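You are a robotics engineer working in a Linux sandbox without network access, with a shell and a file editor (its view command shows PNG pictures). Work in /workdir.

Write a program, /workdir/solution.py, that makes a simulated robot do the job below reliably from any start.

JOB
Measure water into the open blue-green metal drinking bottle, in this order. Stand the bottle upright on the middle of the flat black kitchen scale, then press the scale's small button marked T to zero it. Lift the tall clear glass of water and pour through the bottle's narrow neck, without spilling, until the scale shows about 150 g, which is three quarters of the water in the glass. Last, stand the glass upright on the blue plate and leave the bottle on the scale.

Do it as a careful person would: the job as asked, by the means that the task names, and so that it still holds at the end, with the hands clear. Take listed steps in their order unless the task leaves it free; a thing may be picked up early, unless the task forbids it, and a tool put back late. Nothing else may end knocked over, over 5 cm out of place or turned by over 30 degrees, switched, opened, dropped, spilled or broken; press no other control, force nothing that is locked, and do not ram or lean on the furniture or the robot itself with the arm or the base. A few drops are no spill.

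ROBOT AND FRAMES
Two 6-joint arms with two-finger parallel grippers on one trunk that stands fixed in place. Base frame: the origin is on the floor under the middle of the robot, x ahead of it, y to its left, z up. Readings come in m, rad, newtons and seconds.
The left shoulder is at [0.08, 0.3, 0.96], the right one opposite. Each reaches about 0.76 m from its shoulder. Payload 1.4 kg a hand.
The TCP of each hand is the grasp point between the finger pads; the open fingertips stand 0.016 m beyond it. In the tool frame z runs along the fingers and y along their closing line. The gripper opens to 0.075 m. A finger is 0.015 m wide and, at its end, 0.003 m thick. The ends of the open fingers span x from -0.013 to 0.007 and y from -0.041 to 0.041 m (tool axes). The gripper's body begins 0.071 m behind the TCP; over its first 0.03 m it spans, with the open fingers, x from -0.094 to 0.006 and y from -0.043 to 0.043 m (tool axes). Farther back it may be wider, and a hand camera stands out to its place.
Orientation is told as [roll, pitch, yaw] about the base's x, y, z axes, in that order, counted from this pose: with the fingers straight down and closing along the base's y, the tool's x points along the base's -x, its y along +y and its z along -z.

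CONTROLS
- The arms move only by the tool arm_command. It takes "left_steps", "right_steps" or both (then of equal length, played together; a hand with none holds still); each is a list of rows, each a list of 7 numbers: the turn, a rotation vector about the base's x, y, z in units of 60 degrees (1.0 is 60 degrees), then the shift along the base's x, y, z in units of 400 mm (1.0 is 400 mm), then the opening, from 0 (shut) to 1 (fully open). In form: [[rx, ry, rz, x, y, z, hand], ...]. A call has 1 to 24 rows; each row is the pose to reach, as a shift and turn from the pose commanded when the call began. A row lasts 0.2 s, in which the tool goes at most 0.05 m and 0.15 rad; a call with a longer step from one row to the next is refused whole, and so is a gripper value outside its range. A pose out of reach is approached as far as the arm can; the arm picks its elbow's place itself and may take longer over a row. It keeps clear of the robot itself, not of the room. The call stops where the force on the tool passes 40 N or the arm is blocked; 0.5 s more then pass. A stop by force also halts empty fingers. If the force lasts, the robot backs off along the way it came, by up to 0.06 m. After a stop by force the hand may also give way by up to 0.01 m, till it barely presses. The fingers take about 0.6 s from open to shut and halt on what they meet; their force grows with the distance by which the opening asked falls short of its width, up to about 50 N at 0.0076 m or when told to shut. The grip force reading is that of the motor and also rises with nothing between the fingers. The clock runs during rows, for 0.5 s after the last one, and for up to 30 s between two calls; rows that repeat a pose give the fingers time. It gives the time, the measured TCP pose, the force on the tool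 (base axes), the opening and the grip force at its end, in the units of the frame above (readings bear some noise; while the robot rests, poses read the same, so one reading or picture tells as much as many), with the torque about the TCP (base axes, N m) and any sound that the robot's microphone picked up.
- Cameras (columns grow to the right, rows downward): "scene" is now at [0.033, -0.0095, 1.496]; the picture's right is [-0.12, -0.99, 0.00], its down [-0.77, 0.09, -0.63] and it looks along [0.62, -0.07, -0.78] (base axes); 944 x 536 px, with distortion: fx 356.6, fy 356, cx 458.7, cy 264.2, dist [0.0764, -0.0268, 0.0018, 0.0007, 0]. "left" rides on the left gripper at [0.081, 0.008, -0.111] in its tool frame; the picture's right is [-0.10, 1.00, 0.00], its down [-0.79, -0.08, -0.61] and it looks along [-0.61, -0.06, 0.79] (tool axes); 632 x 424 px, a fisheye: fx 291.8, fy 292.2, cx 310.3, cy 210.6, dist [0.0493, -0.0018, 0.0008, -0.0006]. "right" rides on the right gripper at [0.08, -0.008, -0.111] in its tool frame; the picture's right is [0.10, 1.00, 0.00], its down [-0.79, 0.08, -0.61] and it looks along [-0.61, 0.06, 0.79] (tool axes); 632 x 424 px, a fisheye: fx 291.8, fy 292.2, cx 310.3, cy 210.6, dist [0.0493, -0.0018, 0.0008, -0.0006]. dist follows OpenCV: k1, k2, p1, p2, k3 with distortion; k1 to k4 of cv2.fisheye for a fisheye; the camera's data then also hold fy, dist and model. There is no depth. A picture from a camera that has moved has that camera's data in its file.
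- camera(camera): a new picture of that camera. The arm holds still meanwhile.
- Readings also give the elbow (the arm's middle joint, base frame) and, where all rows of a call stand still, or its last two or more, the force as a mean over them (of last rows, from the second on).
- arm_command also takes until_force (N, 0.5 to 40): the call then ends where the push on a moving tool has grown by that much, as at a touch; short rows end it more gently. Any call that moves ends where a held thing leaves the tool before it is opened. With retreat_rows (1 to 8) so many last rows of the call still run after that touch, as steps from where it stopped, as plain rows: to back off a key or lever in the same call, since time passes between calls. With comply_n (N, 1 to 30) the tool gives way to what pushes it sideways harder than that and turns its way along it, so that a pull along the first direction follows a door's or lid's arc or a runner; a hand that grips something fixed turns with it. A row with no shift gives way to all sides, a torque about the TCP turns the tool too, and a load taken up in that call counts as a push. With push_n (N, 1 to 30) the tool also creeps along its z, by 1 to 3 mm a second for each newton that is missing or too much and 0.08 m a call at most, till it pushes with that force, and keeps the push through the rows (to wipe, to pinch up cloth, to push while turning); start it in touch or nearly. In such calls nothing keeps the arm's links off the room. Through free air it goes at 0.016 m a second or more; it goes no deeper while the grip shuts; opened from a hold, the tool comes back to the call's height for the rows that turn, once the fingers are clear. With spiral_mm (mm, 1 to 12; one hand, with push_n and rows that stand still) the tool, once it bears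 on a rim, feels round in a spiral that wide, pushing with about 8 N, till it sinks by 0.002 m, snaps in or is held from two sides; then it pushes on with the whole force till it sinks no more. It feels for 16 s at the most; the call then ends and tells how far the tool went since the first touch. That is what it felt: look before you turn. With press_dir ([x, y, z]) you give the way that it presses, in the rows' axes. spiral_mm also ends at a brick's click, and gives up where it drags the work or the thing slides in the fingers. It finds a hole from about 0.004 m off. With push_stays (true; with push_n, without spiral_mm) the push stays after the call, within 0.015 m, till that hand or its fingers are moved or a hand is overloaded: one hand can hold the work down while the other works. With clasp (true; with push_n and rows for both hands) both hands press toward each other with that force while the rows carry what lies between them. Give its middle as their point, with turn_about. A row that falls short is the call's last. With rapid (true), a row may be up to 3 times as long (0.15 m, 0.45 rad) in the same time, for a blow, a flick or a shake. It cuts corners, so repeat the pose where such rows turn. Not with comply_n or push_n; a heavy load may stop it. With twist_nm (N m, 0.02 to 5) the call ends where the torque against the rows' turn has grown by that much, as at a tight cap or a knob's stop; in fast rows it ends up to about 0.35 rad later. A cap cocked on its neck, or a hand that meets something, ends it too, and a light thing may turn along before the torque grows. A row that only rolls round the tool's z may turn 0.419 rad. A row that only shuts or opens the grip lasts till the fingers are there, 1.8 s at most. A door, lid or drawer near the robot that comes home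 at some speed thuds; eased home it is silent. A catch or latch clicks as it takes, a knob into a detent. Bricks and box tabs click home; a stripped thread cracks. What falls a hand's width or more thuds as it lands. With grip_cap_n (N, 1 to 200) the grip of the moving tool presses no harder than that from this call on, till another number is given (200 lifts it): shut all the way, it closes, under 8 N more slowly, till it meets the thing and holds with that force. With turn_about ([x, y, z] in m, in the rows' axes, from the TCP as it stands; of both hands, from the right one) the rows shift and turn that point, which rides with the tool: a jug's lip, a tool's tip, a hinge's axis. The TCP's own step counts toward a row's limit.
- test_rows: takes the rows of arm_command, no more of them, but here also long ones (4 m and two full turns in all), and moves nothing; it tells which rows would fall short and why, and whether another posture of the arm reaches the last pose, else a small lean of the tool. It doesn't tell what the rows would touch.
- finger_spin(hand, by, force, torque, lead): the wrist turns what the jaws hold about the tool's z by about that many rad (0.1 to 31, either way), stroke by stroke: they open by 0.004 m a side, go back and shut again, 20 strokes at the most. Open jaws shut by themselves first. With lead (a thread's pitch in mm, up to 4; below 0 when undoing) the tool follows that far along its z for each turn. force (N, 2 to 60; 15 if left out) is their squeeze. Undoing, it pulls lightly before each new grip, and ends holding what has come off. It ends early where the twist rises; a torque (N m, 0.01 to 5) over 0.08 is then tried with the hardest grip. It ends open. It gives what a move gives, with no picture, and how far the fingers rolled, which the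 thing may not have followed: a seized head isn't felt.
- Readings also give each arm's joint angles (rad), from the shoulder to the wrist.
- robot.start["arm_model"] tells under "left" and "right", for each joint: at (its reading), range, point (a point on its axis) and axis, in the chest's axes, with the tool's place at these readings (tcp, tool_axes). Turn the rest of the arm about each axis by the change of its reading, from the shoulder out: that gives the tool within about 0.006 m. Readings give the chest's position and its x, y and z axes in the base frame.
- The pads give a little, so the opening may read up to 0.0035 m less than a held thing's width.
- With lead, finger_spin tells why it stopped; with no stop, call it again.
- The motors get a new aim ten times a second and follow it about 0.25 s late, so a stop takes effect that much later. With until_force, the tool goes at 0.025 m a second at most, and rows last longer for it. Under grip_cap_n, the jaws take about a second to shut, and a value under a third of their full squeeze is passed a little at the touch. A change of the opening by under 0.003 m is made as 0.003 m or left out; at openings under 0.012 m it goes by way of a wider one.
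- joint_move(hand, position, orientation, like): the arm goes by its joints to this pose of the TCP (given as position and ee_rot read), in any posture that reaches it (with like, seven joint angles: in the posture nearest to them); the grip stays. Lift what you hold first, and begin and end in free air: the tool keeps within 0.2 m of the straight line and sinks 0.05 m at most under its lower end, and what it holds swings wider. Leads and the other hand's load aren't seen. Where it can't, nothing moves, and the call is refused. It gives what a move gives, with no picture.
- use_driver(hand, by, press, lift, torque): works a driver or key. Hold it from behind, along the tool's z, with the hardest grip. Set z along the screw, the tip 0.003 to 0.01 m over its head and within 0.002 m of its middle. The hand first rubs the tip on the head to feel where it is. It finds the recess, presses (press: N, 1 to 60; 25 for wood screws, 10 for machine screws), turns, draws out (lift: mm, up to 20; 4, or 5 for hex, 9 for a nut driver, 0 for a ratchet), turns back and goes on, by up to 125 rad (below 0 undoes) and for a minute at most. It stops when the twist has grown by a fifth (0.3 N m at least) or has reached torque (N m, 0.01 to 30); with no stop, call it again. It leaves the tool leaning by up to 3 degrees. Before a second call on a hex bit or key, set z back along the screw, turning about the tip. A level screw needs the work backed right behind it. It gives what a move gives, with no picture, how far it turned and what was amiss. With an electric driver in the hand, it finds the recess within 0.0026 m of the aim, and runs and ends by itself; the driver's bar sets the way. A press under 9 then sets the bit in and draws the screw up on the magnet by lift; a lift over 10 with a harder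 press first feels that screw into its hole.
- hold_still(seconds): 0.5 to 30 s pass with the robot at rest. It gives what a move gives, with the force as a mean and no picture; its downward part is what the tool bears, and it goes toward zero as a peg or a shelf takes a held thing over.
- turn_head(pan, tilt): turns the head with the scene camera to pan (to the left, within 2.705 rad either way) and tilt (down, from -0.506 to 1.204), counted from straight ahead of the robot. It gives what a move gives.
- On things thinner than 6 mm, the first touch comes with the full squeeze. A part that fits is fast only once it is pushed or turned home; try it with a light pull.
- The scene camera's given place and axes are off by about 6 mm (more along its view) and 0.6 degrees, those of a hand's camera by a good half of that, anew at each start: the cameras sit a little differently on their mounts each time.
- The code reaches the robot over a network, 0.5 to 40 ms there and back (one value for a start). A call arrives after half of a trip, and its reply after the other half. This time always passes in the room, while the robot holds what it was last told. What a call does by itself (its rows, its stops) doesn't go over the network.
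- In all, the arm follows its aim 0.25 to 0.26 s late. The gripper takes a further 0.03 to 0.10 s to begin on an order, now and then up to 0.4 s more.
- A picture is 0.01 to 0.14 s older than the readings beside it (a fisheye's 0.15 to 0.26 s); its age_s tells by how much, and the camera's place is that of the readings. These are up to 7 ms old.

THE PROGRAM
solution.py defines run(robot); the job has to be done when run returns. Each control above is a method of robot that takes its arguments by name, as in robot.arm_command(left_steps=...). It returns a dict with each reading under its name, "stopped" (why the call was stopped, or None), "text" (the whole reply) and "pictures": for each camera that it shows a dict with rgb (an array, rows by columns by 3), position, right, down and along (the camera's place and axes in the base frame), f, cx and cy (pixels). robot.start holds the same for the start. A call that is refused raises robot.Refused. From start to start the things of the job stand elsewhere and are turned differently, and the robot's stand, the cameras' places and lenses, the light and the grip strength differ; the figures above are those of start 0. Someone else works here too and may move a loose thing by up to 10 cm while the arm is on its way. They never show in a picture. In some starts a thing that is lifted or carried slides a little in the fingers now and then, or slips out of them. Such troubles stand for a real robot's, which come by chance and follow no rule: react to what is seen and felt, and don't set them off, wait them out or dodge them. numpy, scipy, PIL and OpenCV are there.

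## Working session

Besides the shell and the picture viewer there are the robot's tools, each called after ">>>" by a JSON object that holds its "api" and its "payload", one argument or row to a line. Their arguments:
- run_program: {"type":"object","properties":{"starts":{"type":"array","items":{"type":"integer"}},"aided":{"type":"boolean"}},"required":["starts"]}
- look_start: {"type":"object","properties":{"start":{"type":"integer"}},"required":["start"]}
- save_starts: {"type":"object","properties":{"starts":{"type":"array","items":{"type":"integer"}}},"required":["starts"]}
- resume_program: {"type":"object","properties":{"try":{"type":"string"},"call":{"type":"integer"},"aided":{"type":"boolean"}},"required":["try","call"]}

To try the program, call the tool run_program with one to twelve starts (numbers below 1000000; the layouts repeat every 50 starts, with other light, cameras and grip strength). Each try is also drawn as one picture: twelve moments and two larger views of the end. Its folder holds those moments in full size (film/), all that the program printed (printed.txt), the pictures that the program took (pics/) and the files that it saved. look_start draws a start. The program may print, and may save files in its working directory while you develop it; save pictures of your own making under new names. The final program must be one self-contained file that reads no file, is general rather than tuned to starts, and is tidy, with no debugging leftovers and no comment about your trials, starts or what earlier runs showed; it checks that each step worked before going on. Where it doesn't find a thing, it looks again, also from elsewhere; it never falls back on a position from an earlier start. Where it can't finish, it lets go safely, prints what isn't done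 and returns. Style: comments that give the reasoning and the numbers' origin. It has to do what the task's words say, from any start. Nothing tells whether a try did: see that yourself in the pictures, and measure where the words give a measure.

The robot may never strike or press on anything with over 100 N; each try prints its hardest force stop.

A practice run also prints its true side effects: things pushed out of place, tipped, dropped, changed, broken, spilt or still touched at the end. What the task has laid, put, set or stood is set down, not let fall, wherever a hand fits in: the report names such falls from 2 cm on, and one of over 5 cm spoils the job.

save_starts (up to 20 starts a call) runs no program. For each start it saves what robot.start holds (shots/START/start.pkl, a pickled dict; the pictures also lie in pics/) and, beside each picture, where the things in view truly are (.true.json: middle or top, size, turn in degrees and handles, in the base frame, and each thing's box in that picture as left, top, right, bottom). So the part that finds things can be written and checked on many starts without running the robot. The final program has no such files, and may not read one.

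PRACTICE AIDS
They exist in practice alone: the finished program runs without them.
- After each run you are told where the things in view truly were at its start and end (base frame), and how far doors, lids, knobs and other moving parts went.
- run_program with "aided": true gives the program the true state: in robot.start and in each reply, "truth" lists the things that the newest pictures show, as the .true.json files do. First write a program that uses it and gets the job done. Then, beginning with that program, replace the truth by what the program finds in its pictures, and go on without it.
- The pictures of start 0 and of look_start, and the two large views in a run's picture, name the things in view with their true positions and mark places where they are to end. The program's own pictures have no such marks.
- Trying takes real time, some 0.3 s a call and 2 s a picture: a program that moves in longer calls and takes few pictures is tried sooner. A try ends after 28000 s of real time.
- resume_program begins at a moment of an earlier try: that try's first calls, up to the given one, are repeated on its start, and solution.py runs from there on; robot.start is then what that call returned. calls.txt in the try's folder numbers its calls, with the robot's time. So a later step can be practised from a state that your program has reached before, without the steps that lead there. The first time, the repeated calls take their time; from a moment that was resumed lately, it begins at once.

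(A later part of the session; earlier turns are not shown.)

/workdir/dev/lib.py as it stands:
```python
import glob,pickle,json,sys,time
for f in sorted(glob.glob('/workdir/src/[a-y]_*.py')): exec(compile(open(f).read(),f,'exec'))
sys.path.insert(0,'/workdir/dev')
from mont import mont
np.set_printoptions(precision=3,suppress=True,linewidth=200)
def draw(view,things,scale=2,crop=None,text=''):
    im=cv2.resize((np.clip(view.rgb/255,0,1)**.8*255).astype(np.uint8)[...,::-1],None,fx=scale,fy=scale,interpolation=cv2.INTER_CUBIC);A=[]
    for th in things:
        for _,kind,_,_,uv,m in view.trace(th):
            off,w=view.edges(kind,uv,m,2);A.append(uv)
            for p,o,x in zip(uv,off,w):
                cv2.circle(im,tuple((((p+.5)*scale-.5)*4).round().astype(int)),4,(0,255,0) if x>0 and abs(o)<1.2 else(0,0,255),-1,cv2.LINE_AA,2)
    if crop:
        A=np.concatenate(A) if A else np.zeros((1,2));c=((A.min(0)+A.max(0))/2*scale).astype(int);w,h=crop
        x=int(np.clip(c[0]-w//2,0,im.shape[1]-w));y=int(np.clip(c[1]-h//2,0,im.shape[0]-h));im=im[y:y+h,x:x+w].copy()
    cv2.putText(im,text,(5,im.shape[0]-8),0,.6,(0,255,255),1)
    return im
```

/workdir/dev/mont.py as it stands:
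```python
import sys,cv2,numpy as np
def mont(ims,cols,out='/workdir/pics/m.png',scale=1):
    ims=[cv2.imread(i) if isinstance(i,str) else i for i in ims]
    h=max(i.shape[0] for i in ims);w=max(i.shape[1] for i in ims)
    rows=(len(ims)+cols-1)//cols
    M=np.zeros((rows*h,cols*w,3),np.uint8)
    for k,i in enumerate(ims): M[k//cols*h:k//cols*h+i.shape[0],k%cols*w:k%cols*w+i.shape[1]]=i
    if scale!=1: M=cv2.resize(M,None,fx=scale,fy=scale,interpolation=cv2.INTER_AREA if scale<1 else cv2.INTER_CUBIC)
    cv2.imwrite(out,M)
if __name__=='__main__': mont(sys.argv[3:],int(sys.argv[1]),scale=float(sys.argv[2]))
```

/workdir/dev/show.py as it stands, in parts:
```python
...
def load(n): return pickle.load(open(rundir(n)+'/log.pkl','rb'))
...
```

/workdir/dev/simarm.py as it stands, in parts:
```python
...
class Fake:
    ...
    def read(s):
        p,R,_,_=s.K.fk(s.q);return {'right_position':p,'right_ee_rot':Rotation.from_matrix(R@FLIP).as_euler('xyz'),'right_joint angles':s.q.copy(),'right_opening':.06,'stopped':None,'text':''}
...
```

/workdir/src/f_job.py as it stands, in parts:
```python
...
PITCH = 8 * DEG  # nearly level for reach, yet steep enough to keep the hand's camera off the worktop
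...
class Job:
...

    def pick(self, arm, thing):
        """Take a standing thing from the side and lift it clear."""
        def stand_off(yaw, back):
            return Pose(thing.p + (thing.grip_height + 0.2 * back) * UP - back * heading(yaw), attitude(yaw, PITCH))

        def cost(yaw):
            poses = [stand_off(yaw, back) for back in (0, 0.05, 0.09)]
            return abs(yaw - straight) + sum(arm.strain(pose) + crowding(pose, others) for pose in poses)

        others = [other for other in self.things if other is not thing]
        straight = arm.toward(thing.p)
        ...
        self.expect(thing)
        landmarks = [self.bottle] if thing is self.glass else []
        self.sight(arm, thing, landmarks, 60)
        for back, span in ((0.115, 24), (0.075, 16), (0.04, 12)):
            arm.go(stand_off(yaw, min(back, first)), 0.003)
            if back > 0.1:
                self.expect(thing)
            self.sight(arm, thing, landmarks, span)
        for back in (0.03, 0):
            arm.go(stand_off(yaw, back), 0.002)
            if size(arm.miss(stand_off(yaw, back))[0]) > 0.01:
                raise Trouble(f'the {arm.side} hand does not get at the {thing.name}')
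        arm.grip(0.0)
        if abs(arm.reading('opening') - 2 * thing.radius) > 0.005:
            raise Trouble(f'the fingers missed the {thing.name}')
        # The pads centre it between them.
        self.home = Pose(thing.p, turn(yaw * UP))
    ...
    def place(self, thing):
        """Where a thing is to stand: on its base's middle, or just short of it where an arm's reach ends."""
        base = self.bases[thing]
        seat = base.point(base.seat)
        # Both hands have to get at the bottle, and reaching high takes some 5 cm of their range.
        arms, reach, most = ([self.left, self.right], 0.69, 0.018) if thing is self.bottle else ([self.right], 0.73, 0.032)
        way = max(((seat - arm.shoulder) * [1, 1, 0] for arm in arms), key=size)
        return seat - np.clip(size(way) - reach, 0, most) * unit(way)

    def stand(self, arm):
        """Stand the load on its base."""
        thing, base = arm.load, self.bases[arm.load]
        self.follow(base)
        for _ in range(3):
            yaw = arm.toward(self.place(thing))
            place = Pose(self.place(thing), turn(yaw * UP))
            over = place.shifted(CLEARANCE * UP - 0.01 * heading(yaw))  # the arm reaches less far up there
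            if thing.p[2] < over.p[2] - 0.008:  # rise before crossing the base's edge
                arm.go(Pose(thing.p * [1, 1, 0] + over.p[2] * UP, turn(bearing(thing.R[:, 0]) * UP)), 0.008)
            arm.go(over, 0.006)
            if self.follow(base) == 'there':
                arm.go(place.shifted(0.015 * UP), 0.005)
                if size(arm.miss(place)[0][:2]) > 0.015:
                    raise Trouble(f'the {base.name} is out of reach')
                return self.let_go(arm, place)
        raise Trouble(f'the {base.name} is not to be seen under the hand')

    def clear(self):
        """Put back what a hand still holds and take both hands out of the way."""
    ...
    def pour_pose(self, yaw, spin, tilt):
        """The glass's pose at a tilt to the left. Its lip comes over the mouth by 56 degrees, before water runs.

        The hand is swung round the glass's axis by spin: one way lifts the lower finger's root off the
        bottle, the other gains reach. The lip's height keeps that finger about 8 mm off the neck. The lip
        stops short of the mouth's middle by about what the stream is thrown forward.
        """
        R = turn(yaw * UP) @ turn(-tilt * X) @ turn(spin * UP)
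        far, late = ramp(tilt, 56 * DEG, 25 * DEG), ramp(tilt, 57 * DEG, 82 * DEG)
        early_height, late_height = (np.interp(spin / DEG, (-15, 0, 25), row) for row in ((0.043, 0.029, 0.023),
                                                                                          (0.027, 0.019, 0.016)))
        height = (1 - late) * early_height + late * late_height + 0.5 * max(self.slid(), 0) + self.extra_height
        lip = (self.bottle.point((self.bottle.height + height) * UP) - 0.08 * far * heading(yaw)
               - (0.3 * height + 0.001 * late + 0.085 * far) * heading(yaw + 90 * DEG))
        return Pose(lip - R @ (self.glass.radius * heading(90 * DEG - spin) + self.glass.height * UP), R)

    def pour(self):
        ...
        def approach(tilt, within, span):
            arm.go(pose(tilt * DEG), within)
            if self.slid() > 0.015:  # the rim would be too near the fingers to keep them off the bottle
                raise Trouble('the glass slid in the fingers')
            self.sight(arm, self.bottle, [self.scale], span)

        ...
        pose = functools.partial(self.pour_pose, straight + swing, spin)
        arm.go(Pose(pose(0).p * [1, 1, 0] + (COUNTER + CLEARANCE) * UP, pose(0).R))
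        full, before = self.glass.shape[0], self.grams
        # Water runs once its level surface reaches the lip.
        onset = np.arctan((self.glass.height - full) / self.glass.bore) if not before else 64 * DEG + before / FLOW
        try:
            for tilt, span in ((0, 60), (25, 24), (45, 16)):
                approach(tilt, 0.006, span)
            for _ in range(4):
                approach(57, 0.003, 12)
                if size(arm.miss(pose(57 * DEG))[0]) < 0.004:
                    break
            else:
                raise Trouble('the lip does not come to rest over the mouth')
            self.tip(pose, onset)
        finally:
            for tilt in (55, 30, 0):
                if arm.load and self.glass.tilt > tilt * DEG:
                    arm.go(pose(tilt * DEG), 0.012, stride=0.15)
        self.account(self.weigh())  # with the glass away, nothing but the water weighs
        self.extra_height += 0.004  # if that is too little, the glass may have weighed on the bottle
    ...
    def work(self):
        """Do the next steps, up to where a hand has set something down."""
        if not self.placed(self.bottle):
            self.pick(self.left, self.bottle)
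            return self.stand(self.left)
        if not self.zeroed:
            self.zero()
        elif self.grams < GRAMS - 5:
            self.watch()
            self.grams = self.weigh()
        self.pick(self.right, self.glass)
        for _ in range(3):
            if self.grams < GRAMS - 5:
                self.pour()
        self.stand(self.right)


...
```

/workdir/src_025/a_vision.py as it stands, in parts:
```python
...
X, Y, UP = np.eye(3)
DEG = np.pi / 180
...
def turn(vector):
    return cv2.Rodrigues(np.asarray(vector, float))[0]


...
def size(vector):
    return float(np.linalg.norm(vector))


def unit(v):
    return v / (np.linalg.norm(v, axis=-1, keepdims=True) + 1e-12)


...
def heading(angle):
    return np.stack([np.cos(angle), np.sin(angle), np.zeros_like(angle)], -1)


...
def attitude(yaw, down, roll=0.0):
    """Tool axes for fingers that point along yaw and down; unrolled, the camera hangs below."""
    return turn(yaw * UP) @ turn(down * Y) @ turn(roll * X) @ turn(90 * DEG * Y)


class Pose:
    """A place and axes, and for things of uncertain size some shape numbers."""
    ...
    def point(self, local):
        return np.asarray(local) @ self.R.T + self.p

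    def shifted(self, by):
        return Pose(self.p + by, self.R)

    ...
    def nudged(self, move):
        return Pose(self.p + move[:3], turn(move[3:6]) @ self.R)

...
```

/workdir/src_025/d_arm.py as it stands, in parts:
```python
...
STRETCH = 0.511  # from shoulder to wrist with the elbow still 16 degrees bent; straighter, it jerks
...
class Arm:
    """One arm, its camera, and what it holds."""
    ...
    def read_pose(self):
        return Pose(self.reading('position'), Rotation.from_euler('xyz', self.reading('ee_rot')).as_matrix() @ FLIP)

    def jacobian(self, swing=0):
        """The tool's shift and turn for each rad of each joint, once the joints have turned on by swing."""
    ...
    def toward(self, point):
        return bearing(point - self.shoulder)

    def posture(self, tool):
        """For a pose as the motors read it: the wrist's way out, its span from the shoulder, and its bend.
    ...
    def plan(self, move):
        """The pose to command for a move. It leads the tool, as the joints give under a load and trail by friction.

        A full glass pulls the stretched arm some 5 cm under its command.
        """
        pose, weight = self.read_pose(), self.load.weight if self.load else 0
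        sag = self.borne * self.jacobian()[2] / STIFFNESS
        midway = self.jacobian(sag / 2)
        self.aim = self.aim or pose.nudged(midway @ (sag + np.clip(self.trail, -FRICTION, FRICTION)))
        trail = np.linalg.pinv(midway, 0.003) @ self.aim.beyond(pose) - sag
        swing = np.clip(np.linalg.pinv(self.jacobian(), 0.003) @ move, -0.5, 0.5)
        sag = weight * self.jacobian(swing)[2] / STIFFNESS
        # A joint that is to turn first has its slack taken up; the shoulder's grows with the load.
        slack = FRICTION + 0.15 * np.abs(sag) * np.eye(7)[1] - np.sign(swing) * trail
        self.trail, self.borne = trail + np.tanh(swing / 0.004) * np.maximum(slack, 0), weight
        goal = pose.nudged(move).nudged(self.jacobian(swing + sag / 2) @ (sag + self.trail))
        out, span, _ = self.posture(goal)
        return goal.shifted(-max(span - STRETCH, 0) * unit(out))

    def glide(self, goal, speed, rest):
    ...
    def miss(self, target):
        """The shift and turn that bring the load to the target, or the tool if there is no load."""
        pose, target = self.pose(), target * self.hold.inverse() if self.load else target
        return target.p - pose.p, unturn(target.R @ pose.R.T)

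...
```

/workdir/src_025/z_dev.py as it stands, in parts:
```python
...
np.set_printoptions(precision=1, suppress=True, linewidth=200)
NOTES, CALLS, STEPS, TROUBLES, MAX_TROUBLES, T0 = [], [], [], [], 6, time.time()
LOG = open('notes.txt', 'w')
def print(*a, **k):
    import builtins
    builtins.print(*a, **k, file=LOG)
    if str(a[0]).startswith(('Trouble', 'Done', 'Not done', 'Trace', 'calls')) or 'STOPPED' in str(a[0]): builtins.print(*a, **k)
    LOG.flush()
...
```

```bash
cd /workdir && cat dev/clear2.py; cat dev/stream.py; cat dev/liptrue.py; python3 dev/stream.py 26s12 26s13 26s14 26s15 26s16 26s18 26s19 26s22 26s23 26s26 25s7 25s20 25s21 25s25 2>&1 | cut -c1-220
```

```text
import sys;sys.path.insert(0,'/workdir/dev')
from lib import *
# lower finger as the hull of these (x, y beyond pad, z)
V=np.array([(-0.0405,0,-0.035),(-0.0405,.004,-0.035),(-0.0109,0,0.0094),(-0.0109,.003,0.0094),(0,0,.017),(.0066,.0021,.0111),(.0073,.0059,-.014),(.0079,.016,-.0393),(.008,.026,-.055),(-.065,0,-.071),(-.065,.008,-.071),(.008,.012,-.071)])
rng=np.random.default_rng(0);w=rng.dirichlet(np.ones(len(V))*.08,30000);F=w@V
body=np.array([(x,.012,z) for x in np.linspace(-.094,.006,10) for z in(-.071,-.085,-.1)]);F=np.r_[F,body]
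prof=np.array([(0.0336,0.149),(0.031,0.1633),(0.0269,0.1715),(0.0228,0.1776),(0.0223,.195),(0,.195)]);prof=np.concatenate([np.linspace(a,b,12) for a,b in zip(prof,prof[1:])])
def pose(spin,tilt,height,short=.004):
    R=turn(-tilt*X)@turn(spin*UP);lip=(.195+height)*UP-short*Y
    return Pose(lip-R@(.031*heading(90*DEG-spin)+.15*UP),R)
def gap(P):
    r=np.hypot(P[:,0],P[:,1]);d=np.hypot(r[:,None]-prof[:,0],P[:,2:]-prof[:,1]).min(1)
    inside=(P[:,2]<.195)&(r<np.interp(P[:,2],prof[:48,1],prof[:48,0]));return np.where(inside,-d,d).min()
for grip in(.106,.112):
  print('grip',grip)
  for spin in(-20,-15,-10,0,10,25):
    o=[]
    for tilt in(57,63,70,82):
        for h in np.arange(.005,.05,.001):
            g=pose(spin*DEG,tilt*DEG,h);tool=g*Pose(grip*UP,attitude(0,8*DEG))
            P=np.concatenate([tool.point((F+[0,.031,0])*[1,s,1]) for s in(1,-1)]);P=P[P[:,2]<.23]
            G=g.point(np.array([.031*heading(a)+z*UP for a in np.arange(0,6.3,.1) for z in np.arange(.08,.151,.005)]))
            if gap(np.r_[P,G])>.008: break
        o.append(round(h*1000))
    print(spin,o)
import sys;sys.path.insert(0,'/workdir/dev')
from liptrue import *
def streams(run):
    L=load(run);O=lips(L);out=[]
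    for i,n in enumerate(L['notes']):
        if n['tag']!='weigh' or n['hold'] is None: continue
        o=[x for x in O if x[0]<n['call']]
        if not o or o[-1][1]<62: continue
        o=o[-1]
        v,T=noted(L,i);b=[m for m in L['notes'][:i] if m['tag']=='sight' and m['things'][0][0]=='Bottle'][-1]['things'][0];B=Bottle(b[1],b[2])
        fit([(v,B)],{B:[.005]*3+[0,0,0]},(7,5,3,2,2))
        c=B.point(.195*UP);d=unit((c-v.lens.p)*[1,1,0]);l=np.cross(UP,d)
        x=np.arange(-30,30.1,.5);z=np.arange(2,7.1,1.)
        g=sample(v.rgb.mean(2),v.project(c+x[None,:,None]*l/1000+z[:,None,None]*UP/1000))
        g=np.log(g+20);k=10
        r=np.minimum(g[:,:-2*k],g[:,2*k:])-g[:,k:-k];r=np.sort(r,0)[1];j=np.argmax(r)
        gl=[m for m in L['notes'][:i] if m['tag']=='grip' and m['cam']=='right'][-1];ax=gl['things'][0][2][:,2];left=unit(ax*[1,1,0]);ahead=np.cross(left,UP)
        if r[j]>.35:
            w=np.clip(r[max(0,j-8):j+9]-r[j]/2,0,None);xs=(x[k:-k][max(0,j-8):j+9]*w).sum()/w.sum()
            out.append((o[1],xs,r[j],ahead@l,left@l,o[4],(w>0).sum()*.5))
    return out
if __name__=='__main__':
  for run in sys.argv[1:]:
    S=streams(run)
    print(run.ljust(6),f'a{S[0][3]:.2f} l{S[0][4]:.2f} h{S[0][5][2]:.0f}' if S else '',' '.join(f"{t:.0f}:{x:.0f}({(x-a*p[0]-l*p[1])/l:.0f})w{w:.0f}" for t,x,r,a,l,p,w in S))
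import sys;sys.path.insert(0,'/workdir/dev')
from show import *
np.set_printoptions(precision=1,suppress=True,linewidth=200)
def tr(L,k,name): 
    T=[t for t in L['calls'][k][2].get('truth',[]) if t['name']==name];return T[0] if T else None
def lips(L):
    out=[]
    for i,n in enumerate(L['notes']):
        if n['tag']=='grip' and n['cam']=='right':
            g=Pose(*n['things'][0][1:3]);t=tr(L,n['call'],'tall glass');b=tr(L,n['call'],'drinking bottle')
            if not t or not b: continue
            B=[m for m in L['notes'][:i] if m['tag']=='sight' and m['things'][0][0]=='Bottle'][-1]['things'][0][1]
            ax=g.R[:,2];left=unit(ax*[1,1,0]);ahead=np.cross(left,UP);down=unit(-UP+ax*ax[2]);F=np.array([ahead,left,UP])
            est=g.point(.15*UP)+.031*down-(B+.195*UP);true=np.array(t['centre'])+.075*ax+.031*down-(np.array(b['centre'])+.0975*UP)
            out.append((n['call'],g.tilt/DEG,t.get('tilt'),F@est*1000,F@true*1000,t))
    return out
if __name__=='__main__':
  for run in sys.argv[1:]:
    O=lips(load(run));o=run.ljust(6);top=np.argmax([x[1] for x in O])
    for want in(45,57,67,73,77,81):
        c=min(O[:top+1],key=lambda x:abs(x[1]-want));o+=f' {want}:'+str(np.round(c[4]-c[3]).astype(int)).replace('  ',' ').replace('[ ','[').ljust(11)
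    print(o,'true@75',np.mean([x[4] for x in O if x[1]>66],0))
  print(O[top][5])
26s12  a0.76 l0.65 h21 67:2(6)w4 69:2(6)w3 71:-0(5)w3 73:2(9)w2 75:2(6)w2 75:-0(3)w2 77:-1(4)w2
26s13  a0.75 l0.66 h25 65:-1(3)w2 67:4(11)w2 69:3(6)w2 71:7(12)w2 73:4(8)w4 75:4(6)w2 77:5(8)w2 77:6(10)w2 79:2(6)w2 79:4(8)w2 79:-1(1)w2
26s14  a0.78 l0.63 h24 67:-2(7)w2 69:-2(5)w2 71:2(13)w4 73:0(8)w2 75:0(7)w2 75:-3(2)w2 75:-4(-0)w3
26s15  a0.75 l0.66 h24 65:2(9)w2 67:4(11)w3 70:4(10)w3 71:3(8)w2 75:4(7)w3 75:3(5)w2 75:2(4)w2 77:3(6)w1 79:4(8)w1
26s16  a0.77 l0.64 h22 65:2(6)w2 67:5(12)w2 69:6(12)w3 71:3(8)w2 73:8(13)w3 75:6(9)w3 75:5(7)w2 77:7(9)w2 77:4(5)w2 79:5(8)w2 79:-1(-2)w2
26s18  a0.75 l0.66 h22 67:3(9)w2 69:4(11)w4 71:3(8)w3 73:4(10)w2 75:3(8)w3 75:2(6)w2 75:5(10)w2 77:5(8)w2 79:1(3)w2
26s19  a0.80 l0.60 h24 65:-2(2)w2 67:3(8)w2 69:1(6)w2 71:2(9)w3 73:1(6)w2 75:1(5)w2 80:-2(0)w2
26s22  a0.75 l0.67 h25 65:-1(4)w2 67:2(9)w2 69:2(10)w4 71:4(12)w2 73:6(14)w2 75:6(15)w2 75:3(11)w2 77:0(7)w2 77:0(7)w2 79:3(9)w2 79:-2(2)w2 80:2(9)w2 80:-0(6)w2
26s23  a0.75 l0.66 h29 65:-8(-5)w1 67:-3(2)w2 69:1(10)w2 71:-0(7)w4 73:2(8)w3 75:3(12)w2 77:-0(7)w2 77:-4(2)w2 79:0(6)w2 80:0(7)w2 80:-0(6)w2
26s26  a0.79 l0.62 h39 69:-9(1)w2 71:-3(9)w2 73:-2(12)w2 77:-5(8)w1 79:-9(2)w1
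25s7   a0.70 l0.72 h36 67:-2(10)w2 71:-6(2)w2 73:1(11)w2 75:2(11)w2 79:2(11)w2
25s20  a0.74 l0.67 h46 65:1(10)w2 69:5(15)w2 71:5(15)w2 73:6(18)w2 75:6(14)w2 75:8(5)w2
25s21  a0.68 l0.73 h34 67:2(9)w2 69:1(8)w2 71:7(15)w2 73:7(13)w2 75:8(13)w2 77:7(15)w2
25s25  a0.69 l0.72 h36 69:0(8)w2 71:-2(3)w2 73:-0(7)w2 75:2(10)w2 77:4(13)w2 77:-2(5)w3 81:-0(8)w2 81:-4(4)w2 82:-6(-2)w2
```

```bash
cd /workdir && cat > dev/clear3.py <<'EOF'
import sys;sys.path.insert(0,'/workdir/dev')
from lib import *
V=np.array([(-0.0405,0,-0.035),(-0.0405,.004,-0.035),(-0.0109,0,0.0094),(-0.0109,.003,0.0094),(0,0,.017),(.0066,.0021,.0111),(.0073,.0059,-.014),(.0079,.016,-.0393),(.008,.026,-.055),(-.065,0,-.071),(-.065,.008,-.071),(.008,.012,-.071)])
rng=np.random.default_rng(0);w=rng.dirichlet(np.ones(len(V))*.08,6000);F=w@V
body=np.array([(x,.012,z) for x in np.linspace(-.094,.006,10) for z in(-.071,-.085,-.1)]);F=np.r_[F,body]
prof=np.array([(0.0336,0.149),(0.031,0.1633),(0.0269,0.1715),(0.0228,0.1776),(0.0223,.195),(0,.195)]);prof=np.concatenate([np.linspace(a,b,12) for a,b in zip(prof,prof[1:])])
def pose(spin,tilt,height,yaw=0):
    R=turn(yaw*UP)@turn(-tilt*X)@turn(spin*UP);lip=(.195+height)*UP-.3*height*heading(yaw+90*DEG)
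    return Pose(lip-R@(.031*heading(90*DEG-spin)+.15*UP),R)
def gap(P):
    r=np.hypot(P[:,0],P[:,1]);d=np.hypot(r[:,None]-prof[:,0],P[:,2:]-prof[:,1]).min(1)
    inside=(P[:,2]<.195)&(r<np.interp(P[:,2],prof[:48,1],prof[:48,0]));return np.where(inside,-d,d).min()
class Rb: pass
r=Rb();r.start=pickle.load(open('shots/30/start.pkl','rb'));A=Arm(r,'right')
B=np.array([.06,-.3,.928])+.710*unit(np.array([.638,.35,0]));st=A.toward(B)
G0=np.array([.031*heading(a)+z*UP for a in np.arange(0,6.3,.1) for z in np.arange(.08,.151,.005)])
for grip,pitch,deep in((.106,8,0),(.106,8,.007),(.1,12,.007),(.112,4,.007)):
  print('grip',grip,pitch,deep)
  H=Pose(grip*UP-deep*X,attitude(0,pitch*DEG))
  for spin in(-35,-25,-15,-5,0,10,25):
    o=[]
    for tilt in(57,63,70,82):
        for h in np.arange(.01,.08,.001):
            g=pose(spin*DEG,tilt*DEG,h);tool=g*H
            P=np.concatenate([tool.point((F+[0,.031,0])*[1,s,1]) for s in(1,-1)]);P=P[P[:,2]<.22]
            if gap(np.r_[P,g.point(G0)])>.008: break
        sp=min((A.posture(Pose(B)*pose(spin*DEG,tilt*DEG,h,st+sw*DEG)*H)[1],sw) for sw in range(-20,31,5))
        o.append(f'h{h*1000:.0f} span {sp[0]*1000:.0f} sw{sp[1]}'.ljust(20))
    print(str(spin).rjust(4),*o)
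EOF
python3 dev/clear3.py
```

```text
grip 0.106 8 0
 -35 h64 span 513 sw15    h59 span 511 sw15    h55 span 510 sw10    h49 span 510 sw10   
 -25 h49 span 503 sw10    h43 span 500 sw10    h40 span 498 sw10    h36 span 496 sw5    
 -15 h36 span 501 sw5     h32 span 498 sw5     h28 span 495 sw5     h25 span 491 sw5    
  -5 h28 span 507 sw0     h24 span 504 sw0     h22 span 502 sw5     h18 span 497 sw5    
   0 h26 span 513 sw0     h23 span 511 sw0     h20 span 509 sw0     h16 span 504 sw5    
  10 h24 span 531 sw-5    h20 span 530 sw-5    h17 span 528 sw0     h13 span 524 sw5    
  25 h21 span 566 sw-15   h18 span 569 sw-10   h15 span 571 sw-5    h11 span 569 sw5    
grip 0.106 8 0.007
 -35 h65 span 507 sw15    h60 span 505 sw15    h55 span 504 sw10    h50 span 504 sw10   
 -25 h44 span 494 sw10    h40 span 492 sw10    h37 span 490 sw10    h32 span 488 sw5    
 -15 h34 span 493 sw5     h30 span 490 sw5     h27 span 487 sw5     h23 span 484 sw5    
  -5 h26 span 499 sw0     h23 span 497 sw0     h20 span 494 sw5     h16 span 490 sw5    
   0 h24 span 506 sw0     h21 span 504 sw0     h18 span 501 sw0     h14 span 497 sw5    
  10 h21 span 524 sw-5    h18 span 523 sw-5    h15 span 522 sw0     h11 span 518 sw5    
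  25 h21 span 562 sw-15   h18 span 565 sw-10   h15 span 567 sw-5    h11 span 565 sw0    
grip 0.1 12 0.007
 -35 h64 span 511 sw15    h59 span 508 sw15    h55 span 507 sw15    h50 span 507 sw10   
 -25 h43 span 500 sw10    h40 span 497 sw10    h36 span 494 sw10    h32 span 492 sw10   
 -15 h31 span 498 sw5     h29 span 496 sw5     h27 span 493 sw10    h23 span 489 sw10   
  -5 h25 span 506 sw0     h22 span 503 sw5     h20 span 500 sw5     h16 span 495 sw5    
   0 h23 span 513 sw0     h20 span 510 sw0     h17 span 507 sw5     h13 span 501 sw5    
  10 h21 span 531 sw-5    h18 span 530 sw0     h15 span 528 sw0     h11 span 522 sw5    
  25 h21 span 570 sw-10   h18 span 572 sw-10   h15 span 572 sw-5    h11 span 568 sw5    
grip 0.112 4 0.007
 -35 h65 span 503 sw15    h60 span 502 sw10    h55 span 500 sw10    h48 span 500 sw5    
 -25 h46 span 491 sw10    h40 span 488 sw10    h37 span 486 sw5     h33 span 484 sw5    
 -15 h34 span 487 sw5     h31 span 485 sw5     h28 span 483 sw5     h24 span 480 sw5    
  -5 h27 span 493 sw0     h24 span 491 sw0     h21 span 489 sw0     h17 span 486 sw5    
   0 h25 span 500 sw-5    h22 span 498 sw0     h19 span 496 sw0     h15 span 493 sw5    
  10 h23 span 518 sw-10   h20 span 518 sw-5    h17 span 517 sw-5    h12 span 515 sw0    
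  25 h21 span 554 sw-15   h18 span 558 sw-15   h15 span 561 sw-10   h11 span 562 sw0    
```

```bash
cd /workdir && cp -r src src_026 && python3 - <<'EOF'
import re
def sub(f,a,b):
    s=open(f).read();assert s.count(a)==1,(f,a,s.count(a));open(f,'w').write(s.replace(a,b))
A,J='src/d_arm.py','src/f_job.py'
sub(A,"""        pose, weight = self.read_pose(), self.load.weight if self.load else 0
        sag = self.borne""","""        pose, weight = self.read_pose(), self.load.weight if self.load else 0
        out, span, _ = self.posture(pose.nudged(move))
        move = move - np.r_[max(span - STRETCH, 0) * unit(out), 0, 0, 0]
        sag = self.borne""")
sub(A,"""        goal = pose.nudged(move).nudged(self.jacobian(swing + sag / 2) @ (sag + self.trail))
        out, span, _ = self.posture(goal)
        return goal.shifted(-max(span - STRETCH, 0) * unit(out))
""","""        goal = pose.nudged(move).nudged(self.jacobian(swing + sag / 2) @ (sag + self.trail))
        out, span, _ = self.posture(goal)
        return goal.shifted(-max(span - STRETCH - 0.003, 0) * unit(out))  # the lead must stay within reach too
""")
sub(J,'''    def pick(self, arm, thing):
        """Take a standing thing from the side and lift it clear."""
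''','''    def pick(self, arm, thing, shy=0):
        """Take a standing thing from the side, with the grasp point shy of its axis, and lift it clear."""
''')
sub(J,"for back in (0.03, 0):","for back in (0.03, shy):")
sub(J,"return Pose(thing.p + (thing.grip_height + 0.2 * back) * UP - back * heading(yaw), attitude(yaw, PITCH))",
      "height = thing.grip_height + 0.2 * (back - shy)\n            return Pose(thing.p + height * UP - back * heading(yaw), attitude(yaw, PITCH))")
sub(J,"else ([self.right], 0.73, 0.032)","else ([self.right], 0.74, 0.03)")
sub(J,"""            place = Pose(self.place(thing), turn(yaw * UP))
""","""            # As the base takes the weight, the soft wrist tips up and slides the foot 4 mm on.
            place = Pose(self.place(thing) - 0.004 * heading(yaw), turn(yaw * UP))
""")
sub(J,"((0.043, 0.029, 0.023),","((0.038, 0.029, 0.023),")
sub(J,"(0.027, 0.019, 0.016)))","(0.026, 0.019, 0.016)))")
sub(J,"""            for _ in range(4):
                approach(57, 0.003, 12)
                if size(arm.miss(pose(57 * DEG))[0]) < 0.004:
                    break
""","""            for within in (0.004, 0.004, 0.004, 0.008):  # a reach that falls short gains 4 mm before water runs
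                approach(57, 0.003, 12)
                if size(arm.miss(pose(57 * DEG))[0]) < within:
                    break
""")
sub(J,"""        self.pick(self.right, self.glass)
""","""        # Holding the glass nearer the fingertips lends the arm what a far bottle asks of it.
        self.pick(self.right, self.glass, np.clip(size((self.bottle.p - self.right.shoulder)[:2]) - 0.68, 0, 0.006))
""")
sub('src/z_dev.py',"[], [], [], [], 6,","[], [], [], [], 3,")
EOF
python3 build.py && python3 dev/t_plan.py
```

```text
1272 lines
0 [0.68, 0.05] pick bottle  0  0.06 | press [ 0. 40.  0.] 0.32 | watch 0.07 | pick glass  0  0.2 | pour [  0. -15.] 1.76 |  [0.68, 1.13]
1 [0.58, -0.05] pick bottle  0  0.06 | press [ 0. 45.  0.] 0.17 | watch 0.1 | pick glass  0  0.2 | pour [ 0. 25.] 0.0 |  [0.0, 0.0]
4 [0.58, -0.1] pick bottle  0  0.06 | press [ 0. 40.  0.] 0.4 | watch 0.07 | pick glass  0  0.22 | pour [ 0. 25.] 0.0 |  [0.0, 0.0]
5 [0.58, 0.05] pick bottle  0  0.06 | press [ 0. 55.  0.] 0.0 | watch 0.15 | pick glass  0  0.2 | pour [ 0. 15.] 0.35 |  [0.0, 0.0]
6 [0.53, -0.05] pick bottle  0  0.06 | press [ 0. 50.  0.] 0.09 | watch 0.14 | pick glass  0  0.99 | pour [ 0. 25.] 0.0 |  [0.0, 0.0]
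8 [0.53, 0.0] pick bottle  0  0.06 | press [ 0. 55.  0.] 0.0 | watch 0.19 | pick glass  0  0.2 | pour [ 0. 25.] 0.0 |  [0.0, 0.0]
10 [0.58, -0.1] pick bottle  0  0.06 | press [ 0. 40.  0.] 0.4 | watch 0.07 | pick glass  0  0.37 | pour [ 0. 25.] 0.0 |  [0.0, 0.0]
11 [0.53, -0.05] pick bottle  0  0.06 | press [ 0. 50.  0.] 0.09 | watch 0.14 | pick glass  0  0.6 | pour [ 0. 25.] 0.0 |  [0.0, 0.0]
14 [0.58, 0.0] pick bottle  0  0.06 | press [ 0. 50.  0.] 0.09 | watch 0.12 | pick glass  0  0.2 | pour [ 0. 20.] 0.17 |  [0.0, 0.0]
17 [0.53, 0.0] pick bottle  0  0.06 | press [ 0. 45.  0.] 0.17 | watch 0.19 | pick glass  0  0.2 | pour [ 0. 25.] 0.0 |  [0.0, 0.0]
19 [0.53, -0.05] pick bottle  0  0.06 | press [ 0. 50.  0.] 0.09 | watch 0.14 | pick glass  0  0.2 | pour [ 0. 25.] 0.0 |  [0.0, 0.0]
22 [0.58, -0.1] pick bottle  0  0.06 | press [ 0. 40.  0.] 0.4 | watch 0.07 | pick glass  0  0.2 | pour [ 0. 25.] 0.0 |  [0.0, 0.0]
29 [0.58, -0.05] pick bottle  0  0.06 | press [ 0. 45.  0.] 0.17 | watch 0.1 | pick glass  0  0.25 | pour [ 0. 25.] 0.0 |  [0.0, 0.0]
32 [0.68, -0.05] pick bottle  0  0.06 | press [  0.  30. -45.] 0.76 | watch 0.05 | pick glass  0  0.2 | pour [0. 5.] 0.7 |  [0.68, 1.13]
33 [0.53, 0.0] pick bottle  0  0.06 | press [ 0. 55.  0.] 0.0 | watch 0.19 | pick glass  0  1.03 | pour [ 0. 25.] 0.0 |  [0.0, 0.0]
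37 [0.68, 0.05] pick bottle  0  0.06 | press [ 0. 40.  0.] 0.32 | watch 0.07 | pick glass  0  0.2 | pour [  0. -15.] 1.76 |  [0.68, 1.13]
39 [0.53, -0.05] pick bottle  0  0.06 | press [ 0. 50.  0.] 0.09 | watch 0.14 | pick glass  0  0.64 | pour [ 0. 25.] 0.0 |  [0.0, 0.0]
```

```bash
cd /workdir && grep -h "short" runs/02[56]_start*/notes.txt | grep -v "^ short \[1[0-9]" | head -30; grep -c short runs/02[56]_start*/notes.txt
```

```text
 short [ 11.1  90.4 -22.2] [-0.7 -9.  23. ]
 short [ 5.2 82.4 -7.1] [ -1.7 -12.5  21.7]
 short [ 0.3  0.8 -2.2] [-0.3  0.4  0.1]
 short [-0.1 -0.3  4. ] [ 0.2  0.2 -0.2]
 short [6.9 3.8 5.5] [ 0.6 -0.4  0.1]
 short [ 9.8  5.5 10.5] [ 0.5 -1.1 -0.1]
 short [8.6 7.1 8.7] [-0.1 -1.3  0.1]
 short [9.2 5.7 4.3] [ 0.4 -0.9 -0.1]
 short [3.6 1.  8.8] [ 0.2 -1.1 -0.1]
 short [8.3 4.8 4.2] [ 0.3 -0.6  0. ]
 short [7.9 5.  6.9] [ 0.4 -0.9  0. ]
 short [ 5.   2.3 10.9] [ 0.8 -1.3 -0.2]
 short [ 9.8  5.5 10.5] [ 0.6 -1.2  0.1]
 short [9.7 5.4 8.3] [ 0.6 -1.  -0.2]
 short [ 8.8  4.5 13.2] [ 0.4 -1.5  0. ]
 short [4.1 2.3 3.5] [ 0.4 -0.4 -0.1]
 short [5.2 2.6 5.1] [ 0.2 -0.6 -0.2]
 short [4.1 3.  3.1] [ 0.2 -0.4  0.2]
 short [3.8 2.6 4. ] [ 0.2 -0.5  0.2]
 short [4.  2.3 3.7] [ 0.4 -0.6  0. ]
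 short [3.2 2.2 8.1] [ 0.6 -0.9 -0.1]
 short [4.8 3.8 4.8] [ 0.4 -0.7  0.2]
 short [3.8 1.8 4.1] [ 0.5 -0.6 -0.1]
 short [4.9 4.8 1.7] [ 0.1 -0.6  0.1]
 short [5.1 3.9 5.7] [ 0.3 -0.8  0.2]
 short [5.  2.1 5. ] [ 0.4 -0.8  0.1]
 short [3.6 2.4 3.1] [ 0.1 -0.6 -0. ]
 short [4.8 2.7 4.1] [ 0.5 -0.5 -0.1]
 short [4.4 2.5 5.5] [ 0.  -0.8 -0. ]
 short [5.1 3.1 4.7] [ 0.  -0.8  0.1]
runs/025_start17/notes.txt:0
runs/025_start20/notes.txt:0
runs/025_start21/notes.txt:0
runs/025_start25/notes.txt:0
runs/025_start28/notes.txt:0
runs/025_start33/notes.txt:2
runs/025_start6/notes.txt:0
runs/025_start7/notes.txt:0
runs/026_start12/notes.txt:0
runs/026_start13/notes.txt:1
runs/026_start14/notes.txt:0
runs/026_start15/notes.txt:1
runs/026_start16/notes.txt:0
runs/026_start18/notes.txt:0
runs/026_start19/notes.txt:0
runs/026_start22/notes.txt:0
runs/026_start23/notes.txt:0
runs/026_start26/notes.txt:0
runs/026_start30/notes.txt:27
runs/026_start37/notes.txt:24
```

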